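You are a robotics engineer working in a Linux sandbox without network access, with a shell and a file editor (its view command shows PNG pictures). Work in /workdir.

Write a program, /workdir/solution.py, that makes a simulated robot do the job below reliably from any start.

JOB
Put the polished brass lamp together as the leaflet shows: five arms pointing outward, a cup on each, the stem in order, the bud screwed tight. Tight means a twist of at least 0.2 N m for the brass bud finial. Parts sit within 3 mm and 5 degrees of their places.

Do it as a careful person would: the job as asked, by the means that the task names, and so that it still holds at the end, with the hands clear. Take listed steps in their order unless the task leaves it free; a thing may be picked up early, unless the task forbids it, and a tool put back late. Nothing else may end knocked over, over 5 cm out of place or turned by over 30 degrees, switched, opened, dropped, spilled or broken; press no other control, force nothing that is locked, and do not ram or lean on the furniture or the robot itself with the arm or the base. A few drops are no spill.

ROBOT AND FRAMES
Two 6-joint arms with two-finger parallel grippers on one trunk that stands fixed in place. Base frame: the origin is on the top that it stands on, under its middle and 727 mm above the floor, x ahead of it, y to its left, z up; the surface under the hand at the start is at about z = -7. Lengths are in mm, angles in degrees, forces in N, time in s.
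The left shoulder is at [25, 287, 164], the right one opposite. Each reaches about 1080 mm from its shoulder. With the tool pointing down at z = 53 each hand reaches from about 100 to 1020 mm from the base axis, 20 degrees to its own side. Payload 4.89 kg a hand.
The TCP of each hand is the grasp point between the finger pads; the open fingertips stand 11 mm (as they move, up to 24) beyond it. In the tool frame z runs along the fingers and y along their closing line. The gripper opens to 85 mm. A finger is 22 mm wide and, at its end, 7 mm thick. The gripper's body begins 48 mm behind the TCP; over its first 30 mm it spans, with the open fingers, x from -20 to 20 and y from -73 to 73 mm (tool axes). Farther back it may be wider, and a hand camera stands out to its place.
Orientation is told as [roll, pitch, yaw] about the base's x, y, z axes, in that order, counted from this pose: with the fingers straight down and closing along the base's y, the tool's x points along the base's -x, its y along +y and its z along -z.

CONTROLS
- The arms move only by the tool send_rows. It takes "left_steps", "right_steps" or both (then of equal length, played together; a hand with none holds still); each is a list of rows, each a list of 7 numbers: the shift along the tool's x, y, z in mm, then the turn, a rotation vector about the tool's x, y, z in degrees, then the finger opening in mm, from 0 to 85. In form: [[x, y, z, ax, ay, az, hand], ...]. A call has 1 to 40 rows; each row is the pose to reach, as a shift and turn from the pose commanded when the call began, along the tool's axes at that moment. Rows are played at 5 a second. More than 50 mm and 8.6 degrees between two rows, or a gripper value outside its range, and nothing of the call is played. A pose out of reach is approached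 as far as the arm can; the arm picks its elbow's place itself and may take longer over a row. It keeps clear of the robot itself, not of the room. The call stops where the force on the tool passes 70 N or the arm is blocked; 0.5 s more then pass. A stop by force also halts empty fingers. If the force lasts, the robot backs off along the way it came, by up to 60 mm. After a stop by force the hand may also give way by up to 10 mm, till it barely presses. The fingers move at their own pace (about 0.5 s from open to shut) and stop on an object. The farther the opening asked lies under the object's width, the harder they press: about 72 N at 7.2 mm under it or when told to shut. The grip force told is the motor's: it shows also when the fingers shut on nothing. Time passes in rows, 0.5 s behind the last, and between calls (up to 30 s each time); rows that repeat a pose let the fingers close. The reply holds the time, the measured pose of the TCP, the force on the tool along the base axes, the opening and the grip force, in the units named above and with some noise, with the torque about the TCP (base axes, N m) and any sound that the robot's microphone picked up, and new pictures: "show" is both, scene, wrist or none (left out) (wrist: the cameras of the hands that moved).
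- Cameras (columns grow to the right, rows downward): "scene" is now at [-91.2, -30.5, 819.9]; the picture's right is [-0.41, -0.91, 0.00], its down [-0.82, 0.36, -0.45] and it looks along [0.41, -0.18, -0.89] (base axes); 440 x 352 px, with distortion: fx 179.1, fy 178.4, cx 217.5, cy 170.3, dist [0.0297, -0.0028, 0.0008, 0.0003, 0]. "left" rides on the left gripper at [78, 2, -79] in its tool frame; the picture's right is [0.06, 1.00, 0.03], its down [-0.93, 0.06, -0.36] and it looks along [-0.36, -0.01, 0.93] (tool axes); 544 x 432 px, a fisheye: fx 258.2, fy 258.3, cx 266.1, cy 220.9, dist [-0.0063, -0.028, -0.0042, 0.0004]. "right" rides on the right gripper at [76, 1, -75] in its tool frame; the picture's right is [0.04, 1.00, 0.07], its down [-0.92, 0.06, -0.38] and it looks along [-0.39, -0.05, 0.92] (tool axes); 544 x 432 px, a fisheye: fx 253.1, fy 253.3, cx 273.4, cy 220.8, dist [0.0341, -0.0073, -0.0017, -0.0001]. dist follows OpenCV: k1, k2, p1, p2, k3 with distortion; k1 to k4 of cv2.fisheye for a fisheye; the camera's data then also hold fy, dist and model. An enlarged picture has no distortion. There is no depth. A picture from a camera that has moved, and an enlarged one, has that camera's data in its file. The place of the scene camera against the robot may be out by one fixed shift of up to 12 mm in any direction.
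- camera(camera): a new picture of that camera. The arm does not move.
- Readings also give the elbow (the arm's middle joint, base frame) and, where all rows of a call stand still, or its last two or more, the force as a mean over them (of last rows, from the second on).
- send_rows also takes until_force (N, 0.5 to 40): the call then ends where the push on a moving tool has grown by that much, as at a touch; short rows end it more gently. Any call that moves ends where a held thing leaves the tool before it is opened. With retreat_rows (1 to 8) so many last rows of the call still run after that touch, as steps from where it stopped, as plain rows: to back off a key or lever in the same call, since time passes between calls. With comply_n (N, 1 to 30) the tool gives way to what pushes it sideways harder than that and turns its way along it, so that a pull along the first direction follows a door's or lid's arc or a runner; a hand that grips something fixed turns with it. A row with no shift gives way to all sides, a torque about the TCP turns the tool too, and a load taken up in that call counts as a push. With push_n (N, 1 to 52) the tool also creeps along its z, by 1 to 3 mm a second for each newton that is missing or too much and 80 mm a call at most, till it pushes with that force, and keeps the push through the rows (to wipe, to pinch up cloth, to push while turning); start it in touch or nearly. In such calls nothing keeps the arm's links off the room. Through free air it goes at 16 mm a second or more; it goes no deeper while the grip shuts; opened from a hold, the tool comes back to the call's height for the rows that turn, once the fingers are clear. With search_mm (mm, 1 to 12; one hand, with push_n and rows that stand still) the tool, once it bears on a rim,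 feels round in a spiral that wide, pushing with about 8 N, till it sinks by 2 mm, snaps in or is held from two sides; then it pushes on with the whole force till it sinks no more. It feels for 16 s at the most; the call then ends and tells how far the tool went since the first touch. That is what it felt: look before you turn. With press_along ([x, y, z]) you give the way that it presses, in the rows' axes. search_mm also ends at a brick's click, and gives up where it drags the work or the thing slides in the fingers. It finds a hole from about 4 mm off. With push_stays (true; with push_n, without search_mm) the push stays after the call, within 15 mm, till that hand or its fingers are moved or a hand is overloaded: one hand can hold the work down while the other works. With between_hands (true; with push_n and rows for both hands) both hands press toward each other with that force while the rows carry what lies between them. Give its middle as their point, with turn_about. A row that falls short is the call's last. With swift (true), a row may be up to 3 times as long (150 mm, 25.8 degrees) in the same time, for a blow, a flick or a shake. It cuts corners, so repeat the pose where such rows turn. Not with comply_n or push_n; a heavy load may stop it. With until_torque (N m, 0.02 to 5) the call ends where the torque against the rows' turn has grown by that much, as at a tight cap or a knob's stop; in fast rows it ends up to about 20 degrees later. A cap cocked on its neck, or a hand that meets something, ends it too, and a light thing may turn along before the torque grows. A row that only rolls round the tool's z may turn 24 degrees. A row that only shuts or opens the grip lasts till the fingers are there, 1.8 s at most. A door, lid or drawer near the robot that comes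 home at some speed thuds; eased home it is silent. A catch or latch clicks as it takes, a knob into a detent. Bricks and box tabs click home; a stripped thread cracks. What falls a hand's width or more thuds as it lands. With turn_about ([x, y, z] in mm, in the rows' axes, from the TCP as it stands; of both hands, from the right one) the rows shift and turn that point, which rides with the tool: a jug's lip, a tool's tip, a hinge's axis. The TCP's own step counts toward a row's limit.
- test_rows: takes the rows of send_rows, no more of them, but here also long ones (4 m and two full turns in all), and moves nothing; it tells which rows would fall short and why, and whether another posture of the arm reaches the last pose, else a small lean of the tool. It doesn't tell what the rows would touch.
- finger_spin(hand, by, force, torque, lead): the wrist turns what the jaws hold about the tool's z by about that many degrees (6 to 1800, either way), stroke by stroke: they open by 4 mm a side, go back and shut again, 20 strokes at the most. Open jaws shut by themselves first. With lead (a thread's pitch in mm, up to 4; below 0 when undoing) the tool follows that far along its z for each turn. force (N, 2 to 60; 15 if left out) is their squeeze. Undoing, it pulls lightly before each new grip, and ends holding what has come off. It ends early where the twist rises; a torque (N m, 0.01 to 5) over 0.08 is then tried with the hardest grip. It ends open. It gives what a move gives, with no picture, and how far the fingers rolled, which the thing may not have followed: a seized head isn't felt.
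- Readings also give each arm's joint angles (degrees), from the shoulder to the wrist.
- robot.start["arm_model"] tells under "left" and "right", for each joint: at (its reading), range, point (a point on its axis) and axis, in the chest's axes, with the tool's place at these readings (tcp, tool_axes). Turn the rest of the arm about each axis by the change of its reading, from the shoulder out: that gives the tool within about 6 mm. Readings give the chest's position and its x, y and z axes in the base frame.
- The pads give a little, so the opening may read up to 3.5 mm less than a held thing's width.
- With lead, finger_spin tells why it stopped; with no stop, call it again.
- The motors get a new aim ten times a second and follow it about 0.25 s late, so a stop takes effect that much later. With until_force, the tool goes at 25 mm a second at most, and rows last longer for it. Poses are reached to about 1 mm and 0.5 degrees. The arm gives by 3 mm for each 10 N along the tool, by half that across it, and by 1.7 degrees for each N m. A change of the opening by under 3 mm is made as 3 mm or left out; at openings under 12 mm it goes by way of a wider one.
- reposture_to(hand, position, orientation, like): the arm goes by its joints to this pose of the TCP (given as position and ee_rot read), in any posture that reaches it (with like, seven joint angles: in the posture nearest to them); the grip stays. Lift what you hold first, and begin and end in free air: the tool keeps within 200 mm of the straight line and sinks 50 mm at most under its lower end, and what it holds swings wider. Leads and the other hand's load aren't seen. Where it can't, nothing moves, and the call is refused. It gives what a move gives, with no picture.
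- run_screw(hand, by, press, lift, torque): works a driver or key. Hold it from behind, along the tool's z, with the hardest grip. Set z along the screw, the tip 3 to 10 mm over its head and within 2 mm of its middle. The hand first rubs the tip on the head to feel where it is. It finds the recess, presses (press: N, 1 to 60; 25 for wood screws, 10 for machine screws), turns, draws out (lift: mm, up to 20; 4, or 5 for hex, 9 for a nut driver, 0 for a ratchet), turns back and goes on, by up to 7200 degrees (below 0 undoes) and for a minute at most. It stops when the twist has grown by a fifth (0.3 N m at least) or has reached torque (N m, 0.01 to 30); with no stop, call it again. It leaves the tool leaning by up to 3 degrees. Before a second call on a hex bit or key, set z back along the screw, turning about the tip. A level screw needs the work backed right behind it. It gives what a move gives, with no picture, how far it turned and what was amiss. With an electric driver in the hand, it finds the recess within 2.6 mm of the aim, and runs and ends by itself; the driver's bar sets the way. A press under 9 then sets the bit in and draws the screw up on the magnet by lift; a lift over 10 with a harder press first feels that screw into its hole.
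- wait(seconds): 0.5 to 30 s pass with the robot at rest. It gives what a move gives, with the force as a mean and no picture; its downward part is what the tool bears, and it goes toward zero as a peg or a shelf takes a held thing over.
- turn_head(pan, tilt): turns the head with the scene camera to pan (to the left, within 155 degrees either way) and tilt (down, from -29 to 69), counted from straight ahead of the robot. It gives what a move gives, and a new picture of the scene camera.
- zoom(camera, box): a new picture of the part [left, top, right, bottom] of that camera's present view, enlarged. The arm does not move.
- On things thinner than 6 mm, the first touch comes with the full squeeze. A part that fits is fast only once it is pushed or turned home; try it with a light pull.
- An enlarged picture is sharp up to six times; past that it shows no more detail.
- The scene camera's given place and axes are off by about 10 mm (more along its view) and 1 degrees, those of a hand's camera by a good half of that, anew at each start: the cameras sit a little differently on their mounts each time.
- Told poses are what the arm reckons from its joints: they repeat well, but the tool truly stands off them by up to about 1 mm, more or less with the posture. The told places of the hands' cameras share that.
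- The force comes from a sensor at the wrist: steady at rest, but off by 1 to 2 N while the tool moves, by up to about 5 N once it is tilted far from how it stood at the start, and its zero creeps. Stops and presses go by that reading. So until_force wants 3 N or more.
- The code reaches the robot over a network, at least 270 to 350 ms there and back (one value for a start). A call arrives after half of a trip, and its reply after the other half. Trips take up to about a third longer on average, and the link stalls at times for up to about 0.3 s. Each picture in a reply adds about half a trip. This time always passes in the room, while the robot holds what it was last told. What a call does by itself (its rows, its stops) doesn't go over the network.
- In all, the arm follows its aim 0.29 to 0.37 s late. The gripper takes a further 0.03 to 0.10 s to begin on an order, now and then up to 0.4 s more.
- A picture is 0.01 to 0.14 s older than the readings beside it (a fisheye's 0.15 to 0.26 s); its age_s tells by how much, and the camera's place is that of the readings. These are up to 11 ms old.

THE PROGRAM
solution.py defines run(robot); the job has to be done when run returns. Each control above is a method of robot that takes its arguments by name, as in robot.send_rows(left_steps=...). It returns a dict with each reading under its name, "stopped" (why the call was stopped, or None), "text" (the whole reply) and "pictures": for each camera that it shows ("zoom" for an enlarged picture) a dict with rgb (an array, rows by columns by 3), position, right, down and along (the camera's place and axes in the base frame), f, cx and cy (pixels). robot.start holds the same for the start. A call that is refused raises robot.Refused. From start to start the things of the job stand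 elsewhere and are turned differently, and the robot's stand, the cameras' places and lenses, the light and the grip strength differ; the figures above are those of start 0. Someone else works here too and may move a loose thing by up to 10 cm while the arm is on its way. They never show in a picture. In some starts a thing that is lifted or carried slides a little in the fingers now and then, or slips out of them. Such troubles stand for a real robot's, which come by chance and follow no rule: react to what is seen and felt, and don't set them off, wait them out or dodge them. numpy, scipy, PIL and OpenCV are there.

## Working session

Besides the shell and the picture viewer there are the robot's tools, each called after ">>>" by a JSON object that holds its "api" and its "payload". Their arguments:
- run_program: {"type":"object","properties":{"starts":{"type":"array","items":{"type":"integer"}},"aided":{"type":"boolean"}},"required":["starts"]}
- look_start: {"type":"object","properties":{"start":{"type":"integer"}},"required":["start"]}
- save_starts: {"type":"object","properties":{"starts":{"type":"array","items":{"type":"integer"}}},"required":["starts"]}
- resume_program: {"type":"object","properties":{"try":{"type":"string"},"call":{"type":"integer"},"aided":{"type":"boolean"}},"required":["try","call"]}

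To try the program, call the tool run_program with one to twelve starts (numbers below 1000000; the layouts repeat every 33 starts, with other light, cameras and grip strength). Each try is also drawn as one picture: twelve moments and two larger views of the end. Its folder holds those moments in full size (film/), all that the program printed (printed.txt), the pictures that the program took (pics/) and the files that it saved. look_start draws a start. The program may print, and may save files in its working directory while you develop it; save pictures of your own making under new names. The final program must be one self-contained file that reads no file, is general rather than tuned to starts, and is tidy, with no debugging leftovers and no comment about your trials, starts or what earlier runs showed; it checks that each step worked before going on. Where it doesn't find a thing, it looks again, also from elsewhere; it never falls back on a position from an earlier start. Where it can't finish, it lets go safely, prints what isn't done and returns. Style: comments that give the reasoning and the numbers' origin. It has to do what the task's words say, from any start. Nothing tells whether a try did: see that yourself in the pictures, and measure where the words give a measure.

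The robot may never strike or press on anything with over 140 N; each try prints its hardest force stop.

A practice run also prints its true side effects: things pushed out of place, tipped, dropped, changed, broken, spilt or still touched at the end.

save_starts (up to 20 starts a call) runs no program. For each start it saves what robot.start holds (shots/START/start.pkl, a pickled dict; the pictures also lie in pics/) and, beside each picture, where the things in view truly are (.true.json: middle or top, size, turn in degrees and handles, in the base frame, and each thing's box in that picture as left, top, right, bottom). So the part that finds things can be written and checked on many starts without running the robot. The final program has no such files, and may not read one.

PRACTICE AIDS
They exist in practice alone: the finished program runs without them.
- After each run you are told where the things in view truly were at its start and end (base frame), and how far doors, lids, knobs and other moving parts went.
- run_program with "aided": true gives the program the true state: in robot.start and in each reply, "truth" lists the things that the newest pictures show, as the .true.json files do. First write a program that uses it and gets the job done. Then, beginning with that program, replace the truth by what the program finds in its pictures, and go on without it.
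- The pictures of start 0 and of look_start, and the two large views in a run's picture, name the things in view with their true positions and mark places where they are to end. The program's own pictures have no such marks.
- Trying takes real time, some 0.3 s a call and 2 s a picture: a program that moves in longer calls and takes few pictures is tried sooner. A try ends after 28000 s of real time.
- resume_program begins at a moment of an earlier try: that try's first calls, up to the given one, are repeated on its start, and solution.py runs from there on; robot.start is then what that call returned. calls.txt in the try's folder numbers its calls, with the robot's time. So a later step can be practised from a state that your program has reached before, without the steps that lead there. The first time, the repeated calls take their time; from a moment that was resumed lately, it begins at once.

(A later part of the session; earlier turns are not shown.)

```bash
cd /workdir && cat src/60_work.py
```

```text
# ----------------------------------------------------------------------------
# Handling the parts.
# ----------------------------------------------------------------------------


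class Grip(collections.namedtuple("Grip", "point width inset slack", defaults=[3])):
    """Where a part is held: a `point` where it is `width` (give or take `slack`) wide, `inset` from the fingertips."""

    @property
    def opening(self):
        return min(self.width + 11, 85)


GRIPS = {BRANCH: Grip((4.4, 0, 14.5), 12, 8.5), BELL: Grip((0, 0, 8.5), 40, 5.5), BALL: Grip((0, 0, 14), 38, 8),
         COLUMN: Grip((0, 0, 48), 30, 8.5), BOWL: Grip((0, 0, 26), 20, 9), COLLAR: Grip((0, 0, 10), 32, 7),
         BUD: Grip((0, 0, 35), 30, 8), CUP: Grip((0, 0, 22), 40, 8.5), FOOT: Grip((0, 0, 235), 8, 18)}
UPTURNED_CUP = Grip((0, 0, 16.5), 40, 5.5)   # its rim is on the ground
# A fallen branch lies on a face that it is otherwise held by, so the block's upper corner is taken
# lengthwise. Held by the plate or the tube it swings too easily to be fitted, but can be moved.
BY_THE_CORNER = [Grip((4.2, y, 18), 17.4, 2.8) for y in (-2.8, 2.8)]
BY_THE_PLATE = Grip(PIN - 2.1 * UP, 17.6, 5.5)
BY_THE_TUBE = Grip((0, 0, 0), 12, 3, 7)

# A pitch leans the hand off the part's axis, with the camera high if positive. These are
# the ones that keep the palm off the rod and the fingers off the parts below, the best first.
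TO_FIT = {BRANCH: (-24, -30, -17, -40, 42, 50, -50), BELL: (-38, -44, 58), BALL: (-38, -44, 58),
          COLUMN: (0, -20, 20, -40, 45, -50), BOWL: (0, -15, 15), COLLAR: (0, -15, 15, -30, 30), BUD: (0,),
          CUP: (0, -15, 15, -30, 30, -45, 45)}
TO_STAND = (0, -15, 15, -30, 30, -45, 45, -55, 55, 65, 75)              # for standing a part on the bench
TO_LAY = (90, -90, 70, -70, 110, -110, 50, -50, 135, -135, 125, -125)   # for laying it on its side

REACH_TIME = 7.5   # s from the last look at a part until the fingers are shut on it
RE_AIM = 2       # degrees that a planned pose may be corrected by: 10 mm at the wrist, the spare in its girth
ADRIFT = 30        # mm of margin round a held part that cannot be made out in the fingers

# Where to try next if a part stands flat on a rim. Chamfers catch from about 1 mm off.
PECKS = [radius * rot((first + turn) * UP) @ EX for radius, first in ((1, 0), (2, 30), (3.3, 0))
         for turn in (0, 180, 60, 240, 120, 300)]

Plan = collections.namedtuple("Plan", "cost hand part pitch take")


def grasps(grip, T, pitch, turns=np.arange(0, 360, 15)):
    """Tool poses that hold a part with this pitch, from the given sides."""
    axes = T[:3, :3] @ rot(np.outer(turns, UP)) @ rot(pitch * EY) @ DOWN
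    # Leaning pads take the part near their lower corner, which keeps that corner off the ground.
    across = np.clip(-2 * axes[:, 2, 0], -1, 1) * min(11 - grip.inset, 7)
    return pose(apply(T, grip.point), axes) @ pose(-np.outer(across, EX) - (fingertip(grip.width) - grip.inset) * UP)


def way_to_take(hand, part, pitch, berth, opening=None):
    """The best Way to pick a part up with this pitch, or None. With no pitch, it is pinched anyhow round its middle."""
    shape, sides = part.shape, np.arange(0, 360, 15)

    def way(grip, pairs):
        loads = [Thing(shape, inv(tool) @ T, grip=grip) for tool, T in pairs]
        return hand.way_to(np.array(pairs)[:, 0], opening or grip.opening, loads, 40, berth, part)

    if pitch is None:
        grip, places = Grip((0, 0, 0), 2 * shape.radius, 6, 2 * shape.radius - 12), [(part.centre, sides)]
        if shape is BRANCH:
            bends = apply(part.T, BENDS)
            grip, places = BY_THE_TUBE, [((a + b) / 2, heading(b - a) + sides[::12]) for a, b in zip(bends, bends[1:])]
        ways = (way(grip, [(tool, part.T) for at, turns in places for tool in grasps(grip, pose(at), lean, turns)])
                for lean in (0, 20, -20, 40, -40))
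        return next(filter(None, ways), None)
    grip, ends = GRIPS[shape], [part.T]
    if shape in TWO_ENDED:
        ends.append(nudge(part.T, np.r_[0, 0, 0, 180 * EX], shape.centre))
    elif shape is CUP and angle(part.axis, UP) > 150:
        grip = UPTURNED_CUP
    elif shape is BRANCH:
        by_the_block = way(grip, [(tool, part.T) for tool in grasps(grip, part.T, pitch, [180 * (pitch < 0)])])
        if by_the_block or part.pegged:
            return by_the_block
        if abs(pitch) <= 55:
            upper = int(part.T[2, 1] > 0)
            grip, side = BY_THE_CORNER[upper], 90 if upper == (pitch > 0) else -90
            return way(grip, [(tool, part.T) for tool in grasps(grip, part.T, pitch, [side])])
        grip = BY_THE_PLATE
    # The sides are counted from the highest one.
    return way(grip, [(tool, T) for T in ends for tool in grasps(grip, T, pitch, heading(T[2]) + sides)])


def way_to_put(hand, load, goal, rise, berth=0.3):
    """The best Way to bring a load to a pose, turned anyhow about its axis unless it is a branch, or None."""
    turns = [0] if load.shape is BRANCH else np.arange(0, 360, 10)
    poses = goal @ pose(axes=rot(np.outer(turns, UP))) @ inv(load.T)
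    return hand.way_to(poses, load.grip.opening - 2, [load] * len(poses), rise, berth)


def plan_move(rig, parts, goal, rise, pitches, berth):
    """The best Plan for a hand to pick up one of the parts so that it can bring it to the goal, or None."""
    plans = []
    for rank, pitch in enumerate(pitches):
        for hand in rig.workers:
            takes = [(take, part) for part in parts if (take := way_to_take(hand, part, pitch, berth))]
            if takes:
                take, part = min(takes, key=lambda pair: pair[0].cost)
                with rig.without(part):
                    if put := way_to_put(hand, take.load, goal, rise):
                        plans.append(Plan(take.cost + put.cost + 10 * rank, hand, part, pitch, take))
        if any(plan.cost < 250 + 100 * rank for plan in plans):   # good enough
            break
    return min(plans, key=lambda plan: plan.cost, default=None)


def look_again(hand, part):
    """Measures a loose part anew, from elsewhere if need be. Gives how far it has moved; forgets it if it is gone."""
    rig, shape, before = hand.rig, part.shape, part.centre
    for attempt in range(3):
        if attempt:
            eyes = around(before, [240], [50, 65])
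            hand = rig.face(before, eyes, rig.random.uniform(0, 150, len(eyes)), [part])
            if not hand:
                break
        view = hand.look(before, shape.radius + 25, [part])
        raised = not on_ground(rig.bench, part)
        if shape is BRANCH and not part.pegged:   # it is long enough to show how far off it is
            T, support = fit_propped(shape, fit_propped(shape, part.T, view)[0], view)
            if rig.room[0].distance(apply(T, shape.skin)).min() < -2.5:   # unless too little of it is in view
                T, support = fit_lying(rig.bench, shape, part.T, view, 3)
        elif raised:
            T, support = refit(shape, part.T, view, disc(6, 0.8), (2, 2, 0.03 if part.pegged else 2, 2, 2, 2))
        else:
            T, support = fit_lying(rig.bench, shape, part.T, view, 5 * (1 < angle(part.axis, UP) < 179))
        note("again", view, best=(shape.name, T), moved=apply(T, shape.centre) - part.centre, share=share(support), in_view=view.part_in_view(shape, T))
        if share(support) > (0.45 if shape is BRANCH else 0.62):
            part.T = T
            return part.centre - before
        wider = hand.look(before, shape.radius + 55, [part])
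        if near := recognise(rig, wider, before, 45, [shape], [part], [shape] * raised):
            part.T = near.T
            return part.centre - before
        if view.part_in_view(shape, part.T) > 0.7 and attempt:
            break
    rig.lose(part)
    raise Trouble(f"the {shape.name} is no longer where it was seen")


def close_on(hand, part, tool, load):
    """Feels its way down to a tool pose and shuts the fingers on the part, which is the `load` in that frame."""
    name, opening = part.shape.name, hand.opening
    if hand.feel(hand.straight(tool, 5), 7) > 4.5:   # short by less, the pads still get a hold
        raise Trouble(f"the fingers met something over the {name}")
    load = Thing(part.shape, inv(hand.T) @ tool @ load.T, grip=load.grip)
    gap = hand.grip(0)
    note("gripped", None, gap=gap, F=hand.read("ft_force"), off=(inv(tool) @ hand.T)[:3, 3])
    if abs(gap - load.grip.width) > load.grip.slack:
        hand.grip(opening)
        raise Trouble(f"the fingers shut to {gap:.0f} mm, which is not the {name}'s width")
    hand.rig.mark_hole(part)   # it has now been seen from close by
    hand.rig.forget(part)
    hand.held = load


def pick(plan):
    """Picks a part up and lifts it clear."""
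    _, hand, part, pitch, take = plan
    note("pick", None, side=hand.side, part=part.shape.name, T=take.T, out=take.out, cost=plan.cost, pitch=pitch)
    rig, grasp, hand.opening = hand.rig, inv(part.T) @ take.T, take.opening
    hand.go(take.q, take.load)
    moved, tool = look_again(hand, part), part.T @ grasp
    if norm(moved) > 3 or angle(tool[:3, :3].T, take.T[:3, :3].T).max() > RE_AIM:
        # A round part on its side may creep on for minutes. It is then met farther on, with the jaws wide.
        since = rig.reading["time"]
        speed = 1 / (rig.call("wait", seconds=2)["time"] - since) * look_again(hand, part) * (1, 1, 0)
        note("speed", None, v=speed)
        rolling = part.shape is not BRANCH and norm(speed) > 0.6
        part.T = pose(rolling * REACH_TIME * speed) @ part.T
        take = rolling and way_to_take(hand, part, pitch, 1, 85) or way_to_take(hand, part, pitch, 1)
        if not take:
            raise Trouble(f"the {part.shape.name} lies otherwise than was thought")
        tool, hand.opening = take.T, take.opening
    hand.go(take.q, take.load)   # the look may have taken it away
    hand.way_out = pose(take.out) @ tool
    hand.move(hand.way_out)
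    try:
        close_on(hand, part, tool, take.load)
    except Trouble:
        if on_ground(rig.bench, part):   # it has been moved, or was taken for another part
            rig.lose(part)
        raise
    hand.withdraw()


def side_on(branch):
    """Places to see a branch from the side, and what each one costs for being off square."""
    eyes = around(branch.centre, [300, 420, 540], [15, 32],
                  heading(branch.T[:, 0]) + np.add.outer((90, -90), (-44, -22, 0, 22, 44)).ravel())
    return eyes, 400 * (1 - np.abs(unit(eyes - branch.centre) @ branch.T[:3, 1])) + 0.5 * norm(eyes - branch.centre)


def measure_held(hand):
    """Measures how the part sits in the fingers. Tells whether that is much as was thought."""
    rig, held, tool = hand.rig, hand.held, hand.T
    shape, axes, thought = held.shape, tool[:3, :3], Thing(held.shape, tool @ held.T)
    centre, pinch = thought.centre, apply(thought.T, held.grip.point)
    # The pads leave it free only to slide along them and to swing about the closing line.
    swung = pose(pinch, rot(np.outer(np.arange(-90, 91, 3), axes[:, 1]))) @ pose(-pinch) @ thought.T

    def search(view, slides, doubt):
        guesses = [thought.T] + [T for _, T in sweep(view.shrunk(centre, 1.2), shape, swung, slides)[:3]]
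        fits = [fit(shape, T, [view], FINE[1:], doubt, axes) for T in guesses]
        best = max(fits, key=lambda f: share(f[1]))
        return best if share(best[1]) > max(share(fits[0][1]) + 0.08, 0.4) else fits[0]   # a change has to be plain

    view, slides = hand.look(centre, shape.radius + 15, [held]), disc(20, 1) @ axes.T[[0, 2, 1]]
    if held.grip is not GRIPS[BRANCH]:
        T, support = search(view, slides, (1, 0.5, 1, 1, 3, 1))
        held.margin = ADRIFT * (share(support) < 0.25)
    elif hand.other in rig.workers and rig.face(centre, *side_on(thought), hands=[hand.other], beside=True):
        # The hand's own camera sees a branch end on, so the other one measures it. The two
        # arms' reckonings differ by up to 1.5 mm: only what goes beyond that is a slide.
        side_view = hand.other.look(centre, shape.radius + 25, [held])
        T, support = search(side_view, slides, (2, 0.5, 2, 0.5, 3, 0.5))
        slid = apply(T, held.grip.point) - pinch
        note("side", side_view, best=(shape.name, T), moved=slid, turn=rotvec(T[:3, :3] @ thought.T[:3, :3].T) @ axes, share=share(support), n=len(support))
        held.margin = ADRIFT * (share(support) < 0.25 and len(support) > 60)
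        T = pose(-min(norm(slid), 1.5) * unit(slid)) @ T if share(support) > 0.4 else thought.T
        T, support = fit(shape, T, [view], FINE[3:], (0.2, 0.5, 0.2, 0.5, 0.2, 0.5), axes)
    else:   # end on, only a slide straight down can be told from a swing
        swung = swung[26:35]
        T, support = search(view, np.outer(np.arange(-12, 3), UP), (0.4, 0.5, 0.4, 0.5, 1, 0.5))
    note("held", view, best=(shape.name, T), moved=(apply(T, shape.centre) - centre) @ axes, turn=rotvec(T[:3, :3] @ thought.T[:3, :3].T) @ axes, share=share(support), gap=hand.read("finger_gap"))
    held.T = inv(tool) @ T
    return norm(apply(T, shape.skin) - thought.skin).max() < 2.5 and angle(T[:3, 2], thought.axis) < RE_AIM


def bring(hand, goal, rise):
    """Carries the held part to over a goal, and measures it there. Gives the Way down."""
    for _ in range(4):
        # It never sits quite as planned, which may use up the spare in the hand's girth.
        put = way_to_put(hand, hand.held, goal, rise) or way_to_put(hand, hand.held, goal, rise, -1.5)
        if not put:
            raise NoWay(f"the {hand.held.shape.name} cannot be put there as it is held")
        hand.go(put.q)
        as_thought = measure_held(hand)
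        if hand.held.margin:
            raise Trouble(f"the {hand.held.shape.name} cannot be made out in the fingers")
        if as_thought:
            hand.way_out = hand.aim
            return put
    raise Trouble(f"the {hand.held.shape.name} keeps sliding in the fingers")


def tool_for(hand, goal):
    """The tool pose, near the present one, that has the held part at the goal."""
    now = hand.aim @ hand.held.T
    if hand.held.shape is not BRANCH:
        goal = pose(goal[:3, 3], axes_along(goal[:3, 2], now[:3, 0]))
    return goal @ inv(hand.held.T)


def lower_onto(hand, seat, entry, rests=True):
    """Lowers the held part to its seat; its guide (socket, rod or pin) begins `entry` mm higher.

    Where it meets the rim, it is lifted and tried a little aside: sliding it about on the rim
    would drag the lamp, which moves at about 5 N. If it `rests` on the seat, that has to be felt.
    """
    home, up, pecks = tool_for(hand, seat), seat[:3, 2], itertools.cycle(PECKS @ seat[:3, :3].T)
    name, end, offset, entered = hand.held.shape.name, -3.5 * rests, np.zeros(3), None

    def over(height):
        return pose(offset + height * up) @ home

    height = entry + 4
    hand.move(over(height), 20)
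    free = hand.read("ft_force")
    for _ in range(len(PECKS) + 1):
        if height > entry - 4:
            height = hand.feel(hand.straight(over(max(entry - 7, end)), 1.5), 6) + max(entry - 7, end)
        if height < entry - 4:   # on the guide, where a firmer push overcomes any binding
            entered = offset if entered is None else entered
            height = hand.feel(hand.straight(over(end), 4), 16) + end
        push = (hand.read("ft_force") - free) * (1, 1, 0)
        note("peck", None, height=height, entry=entry, offset=offset, F=hand.read("ft_force") - free, at=(hand.T - over(height))[:2, 3])
        if rests and height < end + 0.6:
            raise Trouble(f"the {name} missed its seat")
        if height < 3.2:
            return hand.move(over(height))   # takes the push off
        if norm(push) > 0.8:   # a chamfer or the guide's flank shows the way
            offset = offset + 0.6 * unit(push)
        else:   # flat on the rim, or on the narrow step where the rod's thread ends
            offset = next(pecks) if entered is None else entered + 0.8 * unit(next(pecks))
        hand.move(pose((height + 2.5 - (hand.aim - home)[:3, 3] @ up) * up) @ hand.aim)
        height += 2.5
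        hand.move(over(height))
    raise Trouble(f"the {name} does not go down to its seat")


def let_go(hand, put, T):
    """Opens the fingers and leaves the part, which is expected to come to rest at the pose T. Gives the part."""
    part, hand.held = Thing(put.load.shape, T), None
    hand.rig.things.append(part)
    hand.grip(put.opening)
    return part


def set_down(hand, goal):
    """Puts the held part on the bench, or a branch into the rack."""
    put = bring(hand, goal, 45)
    tool = tool_for(hand, goal)
    hand.move(pose(put.out) @ tool)
    if Thing(hand.held.shape, goal).pegged:
        lower_onto(hand, goal, PEG)
    elif hand.feel(hand.straight(pose(-4 * UP) @ tool, 4), 5) > 10:
        raise Trouble(f"the {hand.held.shape.name} met something over the bench")
    let_go(hand, put, goal)
    hand.withdraw()


def free_spots(rig, shape, axes=None):
    """Poses with room all round for a part, upright or else lying like `axes`: the roomiest and handiest first."""
    if shape is BRANCH and axes is None:
        poses = [hole @ pose(axes=rot(turn * UP)) for turn in (0, 180) for hole in rig.holes.values()]
        return [T for T in poses if all(t.distance(apply(T, shape.skin)).min() > 8 for t in rig.things)]
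    plan = grid(np.arange(-110, 251, 20), np.arange(-760, 301, 20)).reshape(-1, 3)
    plan = plan[np.abs(box_distance(plan[:, :2], MAT.low[:2], MAT.high[:2])) >= max(40, shape.radius + 5)]
    spots = apply(rig.bench, plan)
    spots[:, 2] -= height_over_ground(rig.bench, spots)
    room = np.min([t.distance(spots + z * UP) - 50 * (t.shape is FOOT)   # the branches will stand out over it
                   for t in rig.room[1:] + rig.things + [TRUNK] for z in (15, 100)], 0)
    stretch = np.abs([norm(spots - hand.shoulder.T[:3, 3]) - 560 for hand in rig.workers])
    costs = 3 * np.maximum(110 - room, 0) + 0.3 * stretch.mean(0) + rig.whims(len(spots))
    costs[room < max(55, shape.radius + 15)] = np.inf
    ways, poses = [np.eye(3)] if axes is None else rot(np.outer(np.arange(0, 360, 60), UP)) @ axes, []
    for _ in range(8):
        if np.isfinite(costs).any():
            spot = spots[costs.argmin()]
            costs[norm(spots - spot) < 90] = np.inf
            poses += [pose(spot - np.r_[way[:2] @ shape.centre, (shape.skin @ way[2]).min()], way) for way in ways]
    return poses


def shift(rig, part, berth, axes, wanted):
    """Moves a part to a free spot where it is `wanted`, upright or lying. Tells whether there was a way to."""
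    pitches = [pitch for pitch in (TO_STAND if axes is None else TO_LAY)
               if any(way_to_take(hand, part, pitch, berth) for hand in rig.workers)]
    with rig.without(part):
        spots = free_spots(rig, part.shape, axes) if pitches else []
    for spot in spots:
        plan = plan_move(rig, [part], spot, 45, pitches, berth)
        with rig.without(part):
            good = plan and wanted(Thing(part.shape, spot))
        if good:
            pick(plan)
            set_down(plan.hand, spot)
            return True
    return False


def lay_elsewhere(rig, part, berth, wanted):
    """Lays a part that isn't upright on its side on a free spot, where it is `wanted` or can be stood up from."""
    def helps(moved):
        pitches = [pitch for pitch in (45, -45) if any(way_to_take(hand, moved, pitch, 3) for hand in rig.workers)]
        return pitches and (wanted(moved) or any(plan_move(rig, [moved], spot, 45, pitches, 3)
                                                 for spot in free_spots(rig, part.shape)))

    tilt = angle(part.axis, UP)
    if part.shape is BRANCH:   # it rests on its block, its bend and its plate, 7 degrees off flat
        return not part.pegged and shift(rig, part, berth, rot(np.copysign(83, part.T[2, 1]) * EX), helps)
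    if tilt < 30 or tilt > 150 and part.shape in TWO_ENDED:
        return False
    return shift(rig, part, berth, part.T[:3, :3] if tilt < 130 else rot(90 * EX), helps)


def lay_down(hand):
    """Lowers the held part onto a free spot, however it hangs in the fingers. It then has to be found anew."""
    rig, held = hand.rig, hand.held
    turns = rot(np.outer(np.arange(0, 360, 30), UP))
    for spot in free_spots(rig, BOWL):   # room for the bowl is room for any part
        # With the TCP 30 mm up, the fingertips just clear the bench.
        tools = pose(spot[:3, 3] + 30 * UP, np.vstack([turns @ hand.aim[:3, :3], turns @ DOWN]))
        if put := hand.way_to(tools, held.grip.opening, [held] * len(tools), 45, 3):
            hand.go(put.q)
            hand.way_out = hand.aim
            hand.feel(hand.straight(put.T, 4), 5)
            hand.held, rig.lost_at = None, spot[:3, 3]
            hand.grip(put.opening)
            return hand.withdraw()
    raise NoWay(f"there is no place to put the {held.shape.name} down")


def put_aside(hand):
    """Frees a hand: sets what it holds down upright, or else as it hangs."""
    with contextlib.suppress(Trouble):
        for spot in [] if hand.held.margin else free_spots(hand.rig, hand.held.shape):
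            if way_to_put(hand, hand.held, spot, 45):
                return set_down(hand, spot)
    hand.withdraw()
    if hand.held:
        lay_down(hand)


def lift_out(rig, part):
    """Gets a part out of a corner where no proper grip reaches it. Tells whether there was a way to."""
    for hand in [] if part.shape is BOWL else rig.workers:   # the bowl is wider than the jaws
        if take := way_to_take(hand, part, None, 1):
            pick(Plan(take.cost, hand, part, None, take))
            lay_down(hand)
            survey(rig, 6)
            return True
    return False


def move_away(rig, part, wanted=lambda moved: True):
    """Moves a part to a free spot, in the best way that there is. Tells whether there is one."""
    return any(shift(rig, part, berth, None, wanted) or lay_elsewhere(rig, part, berth, wanted)
               for berth in (3, 1)) or lift_out(rig, part)


def fetch(lamp, shape, goal, rise):
    """Gets a part of this shape into a hand, held so that it can go to the goal. Gives that hand.

    A part that cannot be taken so where it lies is first moved to a free spot;
    if it cannot be taken at all, its neighbours are.
    """
    rig = lamp.rig

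    def direct(*parts, berth=3):
        return plan_move(rig, parts, goal, rise, TO_FIT[shape], berth)

    for berth in (3, 3, 3, 1, 1, 1):
        # A fallen branch, which suits only some sockets, comes first; then those that the lamp will grow over.
        parts = sorted(lamp.loose(shape), key=lambda part: (part.pegged, norm((part.T - lamp.foot.T)[:2, 3])))
        if not parts:
            raise Trouble(f"no loose {shape.name} can be found")
        for some in [[part] for part in parts] if shape is BRANCH else [parts]:
            if plan := direct(*some, berth=berth):
                pick(plan)
                return plan.hand
        if not any(move_away(rig, part, direct) for part in parts):
            neighbours = sorted(lamp.loose(*STEM, BUD, CUP), key=lambda t: t.distance(parts[0].centre))
            any(move_away(rig, t) for t in neighbours if t not in parts and t.distance(parts[0].centre) < 90)
    if not parts[0].pegged:   # it may have been seen wrongly, or have rolled on
        rig.lose(parts[0])
    raise Trouble(f"the {shape.name} cannot be got at")
```

```bash
cd /workdir && cat src/70_lamp.py
```

```text
# ----------------------------------------------------------------------------
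# The lamp.
# ----------------------------------------------------------------------------

SAG = pose(0.8 * UP, rot(2.3 * EY))   # a branch tips over its block's outer edge, by the play of its peg
THREAD = 6.8     # mm that the bud stands over its seat before it is turned
LEAD = 1.25      # mm a turn: an M8 thread
TIGHT = 0.35     # N m: well over the 0.2 asked for, yet hardly enough to turn the lamp on the mat
# mm over its seat at which a part is let go. The bell and the column slide the rest, since the
# fingers would meet the branches with the one, and the palm would meet the rod with the other.
SLIDE = {BELL: 22, COLUMN: 7}
ELBOW_ROOM = 360   # mm from a shoulder's axis to the rod: the shoulder sweeps 223, the cups stand out 125


class Lamp:
    """The foot and the parts that are on it, by the number of their step."""

    STEPS = 5 * [BRANCH] + [*STEM, BUD] + 5 * [CUP]   # in the leaflet's order
    FIRST_CUP = STEPS.index(CUP)

    def __init__(self, rig, foot):
        self.rig, self.foot, self.parts = rig, foot, {}
        # Sockets that face the rack are filled last, as their branches would hang over those still in it.
        to_rack = rig.bench[:3, 1] @ foot.T[:3, :3]
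        self.turns = sorted(range(0, 360, 72), key=lambda turn: rot(turn * UP)[:, 0] @ to_rack)

    def loose(self, *shapes):
        return [t for t in self.rig.things if t.shape in shapes and t not in self.parts.values()]

    def seat(self, step):
        """The pose of a step's part when it is home, and how far above that its guide begins."""
        shape = self.STEPS[step]
        if shape is BRANCH:
            return self.foot.T @ pose(axes=rot(self.turns[step] * UP)) @ pose((SOCKET_RING, 0, HUB_TOP)), PEG
        if shape is CUP:
            below = step - self.FIRST_CUP
            return (self.parts[below].T if below in self.parts else self.seat(below)[0]) @ pose(PIN), PIN_LENGTH
        height = HUB_TOP + sum(below.height for below in self.STEPS[5:step])
        return self.foot.T @ pose(height * UP), ROD_TOP - height

    def move_to(self, T):
        """Notes that the foot, with all that is on it, stands at a pose."""
        change = T @ inv(self.foot.T)
        for thing in [self.foot, *self.parts.values()]:
            thing.T = change @ thing.T

    def find_again(self):
        """Finds the whole lamp anew, in case it was moved or turned."""
        rig, foot, own = self.rig, self.foot, [self.foot, *self.parts.values()]
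        marks = [(SOCKETS, np.eye(4))] + [(t.shape, inv(foot.T) @ t.T) for t in own if t.shape in (BRANCH, CUP)]

        def support(turn):   # of turns that look alike, the least is the likeliest
            return (1 - abs(turn) / 1000) * sum(
                edge_equations(view, shape, T @ pose(axes=rot(turn * UP)) @ at, 1.5)[3].sum() for shape, at in marks)

        for enough in (0.55, 0.52, 0.47, 0.42):   # a wrong place gets up to 0.4 of the support
            hub = apply(foot.T, 80 * UP)
            eyes = around(hub, [330, 400], [40, 50])
            if hand := rig.face(hub, eyes, rig.random.uniform(0, 150, len(eyes)), own):
                T, _ = fit_foot(hand.look(hub, 190, own), [foot.T], 115, (10, 10, 0.03, 0, 0, 0))
                view = hand.look(apply(T, 80 * UP), 130 if self.parts else 80, own)
                T = T @ pose(axes=rot(max(range(-180, 180, 2), key=support) * UP))
                view.blockers += [Thing(t.shape, T @ inv(foot.T) @ t.T) for t in own[1:]]
                T, seen = fit(FOOT, T, [view], FINE, (2, 2, 0.03, 0, 0, 1))
                note("refound", view, best=("foot", T), moved=(T - foot.T)[:3, 3], share=share(seen))
                if share(seen) > enough:
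                    return self.move_to(T)
        raise Trouble("the lamp cannot be found again")

    def hemmed_in(self, things):
        """The loose parts that no hand could pick up if these things stood in place of the bare foot."""
        def can_take(part):
            pitches = [None] if part.shape is BRANCH else TO_STAND
            return any(way_to_take(hand, part, pitch, 1) for pitch in pitches for hand in self.rig.workers)

        near = [t for t in self.loose(*KIT) if not t.pegged and norm((t.T - things[0].T)[:2, 3]) < 260]
        with self.rig.without(self.foot, things):
            return [part for part in near if not can_take(part)]

    def clear_round(self, spot=None):
        """Moves away the loose parts that could not be picked up once the lamp stands whole, here or on a new spot."""
        there = np.eye(4) if spot is None else pose(spot - self.foot.T[:3, 3])
        whole = [Thing(FOOT, there @ self.foot.T, 4)]
        whole += [Thing(shape, there @ self.seat(step)[0], 4) for step, shape in enumerate(self.STEPS)]
        for part in self.hemmed_in(whole):
            move_away(self.rig, part, lambda moved: whole[0].distance(moved.centre) > 100)

    def give_room(self):
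        """Moves the bare foot along the mat if it stands so near a shoulder that the arm cannot work round it."""
        rig, foot, here = self.rig, self.foot, self.foot.T[:3, 3]

        def elbow_room(places):
            return np.min([norm((places - hand.shoulder.T[:3, 3])[..., :2]) for hand in rig.hands], 0)

        if elbow_room(here) > ELBOW_ROOM:
            return
        spots = apply(rig.bench, grid(np.arange(-80, 81, 10), np.arange(-570, -179, 10)).reshape(-1, 3))
        others = np.vstack([t.skin for t in rig.things if t is not foot]) * (1, 1, 0) + here * UP
        spots = spots[elbow_room(spots) > ELBOW_ROOM + 10]
        spots = [spot for spot in spots if segment_distance(others, here, spot).min() > 80]   # its radius is 68
        spots = sorted(spots, key=lambda spot: norm(spot - here) + 3 * max(150 - norm(others - spot).min(), 0))[:40]
        spots.sort(key=lambda spot: len(self.hemmed_in([Thing(FOOT, pose(spot), 8)])))
        for spot in spots:
            self.clear_round(spot)
            if any(self.carry_foot(hand, spot) for hand in rig.workers):
                return
        print("The foot stands close to a shoulder and cannot be moved.")

    def carry_foot(self, hand, spot):
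        """Carries the foot by its rod, just clear of the mat, where a slip does no harm. Tells whether it could."""
        foot, poses = self.foot, np.vstack([grasps(GRIPS[FOOT], self.foot.T, pitch) for pitch in (0, -20, 20)])
        take = hand.way_to(poses, 40, [None] * len(poses), 40, 3)
        if not take:
            return False
        lifted, there = pose(12 * UP) @ take.T, pose(spot - foot.T[:3, 3])
        path = [take.T, *hand.straight(there @ lifted, 10, lifted), pose(take.out) @ there @ take.T]
        q = joints_for(hand.side, np.array(path))
        if np.isnan(q).any() or hand.clearance(q, hand.obstacles(foot), 85)[0].min() < BERTH:
            return False
        hand.opening = take.opening
        hand.go([q[-1], q[0], take.q[-1]])
        self.measure(hand, 0)
        hand.way_out = hand.aim
        close_on(hand, foot, take.T, Thing(FOOT, inv(take.T) @ foot.T, grip=GRIPS[FOOT]))
        try:
            hand.move(lifted, 3)
            note("lifted", None, F=hand.read("ft_force"), z=(hand.T - take.T)[2, 3])
            hand.move(there @ lifted, 6)
            hand.move(there @ take.T, 2)
        finally:
            foot.T, hand.held = pose((hand.T - take.T)[:3, 3] * (1, 1, 0)) @ foot.T, None
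            self.rig.things.append(foot)
            hand.way_out = pose(take.out) @ hand.aim
            hand.grip(85)
        hand.withdraw()
        self.find_again()
        return True

    def measure(self, hand, step):
        """Measures the place for a step's part from where the hand is."""
        if self.STEPS[step] is CUP:
            base, point, size = self.parts[step - self.FIRST_CUP], PIN - 15 * EX, 40
            shifts, doubt = disc(9, 0.8), (1.5, 1.5, 0.2, 1, 1, 2)
        else:
            base, point, size = self.foot, 80 * UP, 80
            shifts, doubt = disc(6, 0.8), (2, 2, 0.1, 0, 0, 2 * (self.STEPS[step] is BRANCH))
        view = hand.look(apply(base.T, point), size, [base])
        T, support = refit(base.shape, base.T, view, shifts, doubt)
        moved = apply(T, point) - apply(base.T, point)
        note("lamp" if base is self.foot else "pin", view, best=(base.shape.name, T), moved=moved, share=share(support), n=len(support))
        # A wrong place gets up to 0.4 of the support, and brass before brass little more. A change has to be plain.
        if share(support) > 0.4 + 0.015 * norm(moved):
            if base is self.foot:
                self.move_to(T)
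            base.T = T
            return
        if len(support) > 30:   # else it is merely hidden from here
            self.find_again()
            raise Trouble("the lamp did not stand as was thought")

    def screw(self, hand):
        """Turns the held bud down until the wrist feels it tight. If that fails, takes it off again."""
        top, sunk, bud = hand.T[:3, 3], 0, hand.held
        hand.held, hand.opening = None, bud.grip.opening

        def spin(way, **options):   # a call ends after about a minute, so each asks for no more than 2.5 turns
            reply = self.rig.call("finger_spin", hand=hand.side, by=way * 900, force=15, lead=way * LEAD, **options)
            note("spin", None, sunk=top[2] - hand.T[2, 3], off=hand.T[:2, 3] - top[:2], rolled=reply["fingers rolled"], gap=hand.read("finger_gap"))
            hand.aim = hand.T
            return reply["stopped"] or "", sunk + way * LEAD * abs(reply["fingers rolled"]) / 360

        def take_place():   # the tool creeps up or down with each stroke, and must stay on the bud's widest ring
            hand.move(pose(top - (np.clip(sunk, 0, THREAD) + 3) * UP, axes_along(-UP, hand.aim[:3, 0])))

        def pressed_twist():   # if the whole lamp turns along, a push of 20 N holds it on the mat
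            hand.grip(0)
            stopped = hand.send([hand.aim @ pose(axes=rot(max(turn, 0) * UP)) for turn in range(-16, 62, 2)],
                                push_n=20, until_torque=TIGHT)
            note("twist", None, stopped=stopped, M=hand.read("wrist_torque"), F=hand.read("ft_force"))
            hand.aim = hand.T
            hand.grip(bud.grip.opening)
            return "torque" in (stopped or "")

        try:
            for _ in range(4):
                stopped, sunk = spin(1, torque=TIGHT)
                take_place()
                if "rose to the torque" in stopped or stopped and sunk > THREAD:
                    break
            if sunk > THREAD - 2 and ("rose to the torque" in stopped or pressed_twist()):
                return
            for _ in range(5):
                stopped, sunk = spin(-1)
                if hand.read("finger_gap") < bud.grip.width + 2:   # it ends holding what has come off
                    break
                take_place()
            hand.grip(0)
            raise Trouble("the bud did not screw home")
        finally:
            hand.held = bud

    def inspect(self, hand, step):
        """Checks that a step's part sits in its place. If not, it counts as loose again."""
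        rig, part, seen_at = self.rig, self.parts[step], None
        shape, centre = part.shape, part.centre
        for attempt in range(3):
            if attempt or shape is BRANCH:
                eyes, costs = side_on(part) if shape is BRANCH else (around(centre, [260], [30, 45]), 0)
                hand = rig.face(centre, eyes, costs + rig.random.uniform(0, 200 * attempt, len(eyes)), [part]) or hand
            view = hand.look(centre, shape.radius + 20, [part])
            T, support = refit(shape, part.T, view, np.outer(np.arange(0, 18, 0.7), UP), (1, 1, 1, 2, 2, 2))
            note("placed", view, best=(shape.name, T), moved=(T - part.T)[:3, 3], share=share(support), n=len(support))
            if share(support) > 0.48:
                # Its guide leaves it no play sideways, so what counts is its height and its lean.
                if abs((T - part.T)[2, 3]) < 2.6 and norm((T - part.T)[:2, 3]) < 4 and angle(T[:3, 2], part.axis) < 4:
                    return
                seen_at = T
        del self.parts[step]
        if seen_at is not None:
            part.T = seen_at
            raise Trouble(f"the {shape.name} sits badly")
        rig.lose(part)
        missing = missing_parts(rig)[shape]
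        survey(rig, 6)
        if missing_parts(rig)[shape] < missing:
            raise Trouble(f"the {shape.name} fell off")
        print(f"The {shape.name} was felt going home but cannot be made out there.")
        rig.things.append(part)
        self.parts[step] = part

    def put_on(self, step):
        rig, shape, (seat, entry) = self.rig, self.STEPS[step], self.seat(step)
        hand = next((hand for hand in rig.hands if hand.held), rig.workers[0])
        if step not in self.parts:   # else trouble came only after it was let go
            short = THREAD if shape is BUD else SLIDE.get(shape, 0)
            goal, rise = seat @ pose(short * UP), entry - short + 28
            if not hand.held:
                hand = fetch(self, shape, goal, rise)
            put = bring(hand, goal, rise)
            self.measure(hand, step)
            seat = self.seat(step)[0]
            try:
                lower_onto(hand, seat @ pose(short * UP), entry - short, shape not in SLIDE)
            except Trouble:
                if hand.held or shape is BUD:   # else it slipped out over its guide, and may well have slid home
                    raise
            if shape is BUD:
                self.screw(hand)
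            self.parts[step] = let_go(hand, put, seat @ SAG if shape is BRANCH else seat)
            hand.withdraw()
        if shape is BUD:   # its turns and its twist have shown that it is home, but may have moved the lamp
            self.find_again()
        else:
            self.inspect(hand, step)

    def persist(self, job, shape=None):
        """Does a job, and after trouble tries it other ways. A part of this shape may stay in hand for a second try."""
        rig, kept = self.rig, None
        for attempt in range(14):
            rig.whim = 60 * min(attempt, 5)
            try:
                for hand in rig.hands:
                    hand.withdraw()
                    if hand.held and (hand.held.shape is not shape or hand.held is kept):
                        kept = None
                        put_aside(hand)
                    kept = hand.held or kept
                if rig.lost_at is not None or missing_parts(rig)[shape] and not self.loose(shape):
                    rig.call("wait", seconds=3)   # for what has fallen to settle
                    survey(rig, 16 if attempt < 5 else 5)
                    if shape is BRANCH and attempt < 3:
                        self.clear_round()
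                return job()
            except Trouble as trouble:
                print(f"Trouble: {trouble}.")
        raise Trouble("it failed too often")

    def build(self):
        self.persist(partial(survey, self.rig, 24))
        self.persist(self.give_room)
        self.persist(self.clear_round)
        for step, shape in enumerate(self.STEPS):
            self.persist(partial(self.put_on, step), shape)

    def stand_back(self):
        """Puts down anything that is still in hand, and takes both hands well away from the lamp."""
        whole = Shape("lamp", [Tube(self.foot.T[:3, 3], apply(self.foot.T, 200 * UP), 125)])
        for hand in self.rig.hands:
            for _ in range(3):
                with contextlib.suppress(Trouble):
                    hand.withdraw()
                    if hand.held:
                        put_aside(hand)
                    hand.park(whole, 100)


def run(robot):
    rig, lamp = Rig(robot), None
    try:
        for attempt in range(4):
            try:
                lamp = lamp or Lamp(rig, get_bearings(rig, attempt > 1))
            except Trouble as trouble:
                print(f"Trouble: {trouble}.")
        if not lamp:
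            raise Trouble("the workplace cannot be made out")
        lamp.build()
        print("The lamp is together.")
    except Trouble as trouble:
        left = [shape.name for step, shape in enumerate(Lamp.STEPS) if not lamp or step not in lamp.parts]
        print(f"Giving up, as {trouble}. Not put on: {', '.join(left) or 'nothing, but the last check failed'}.")
    if lamp:
        lamp.stand_back()
```

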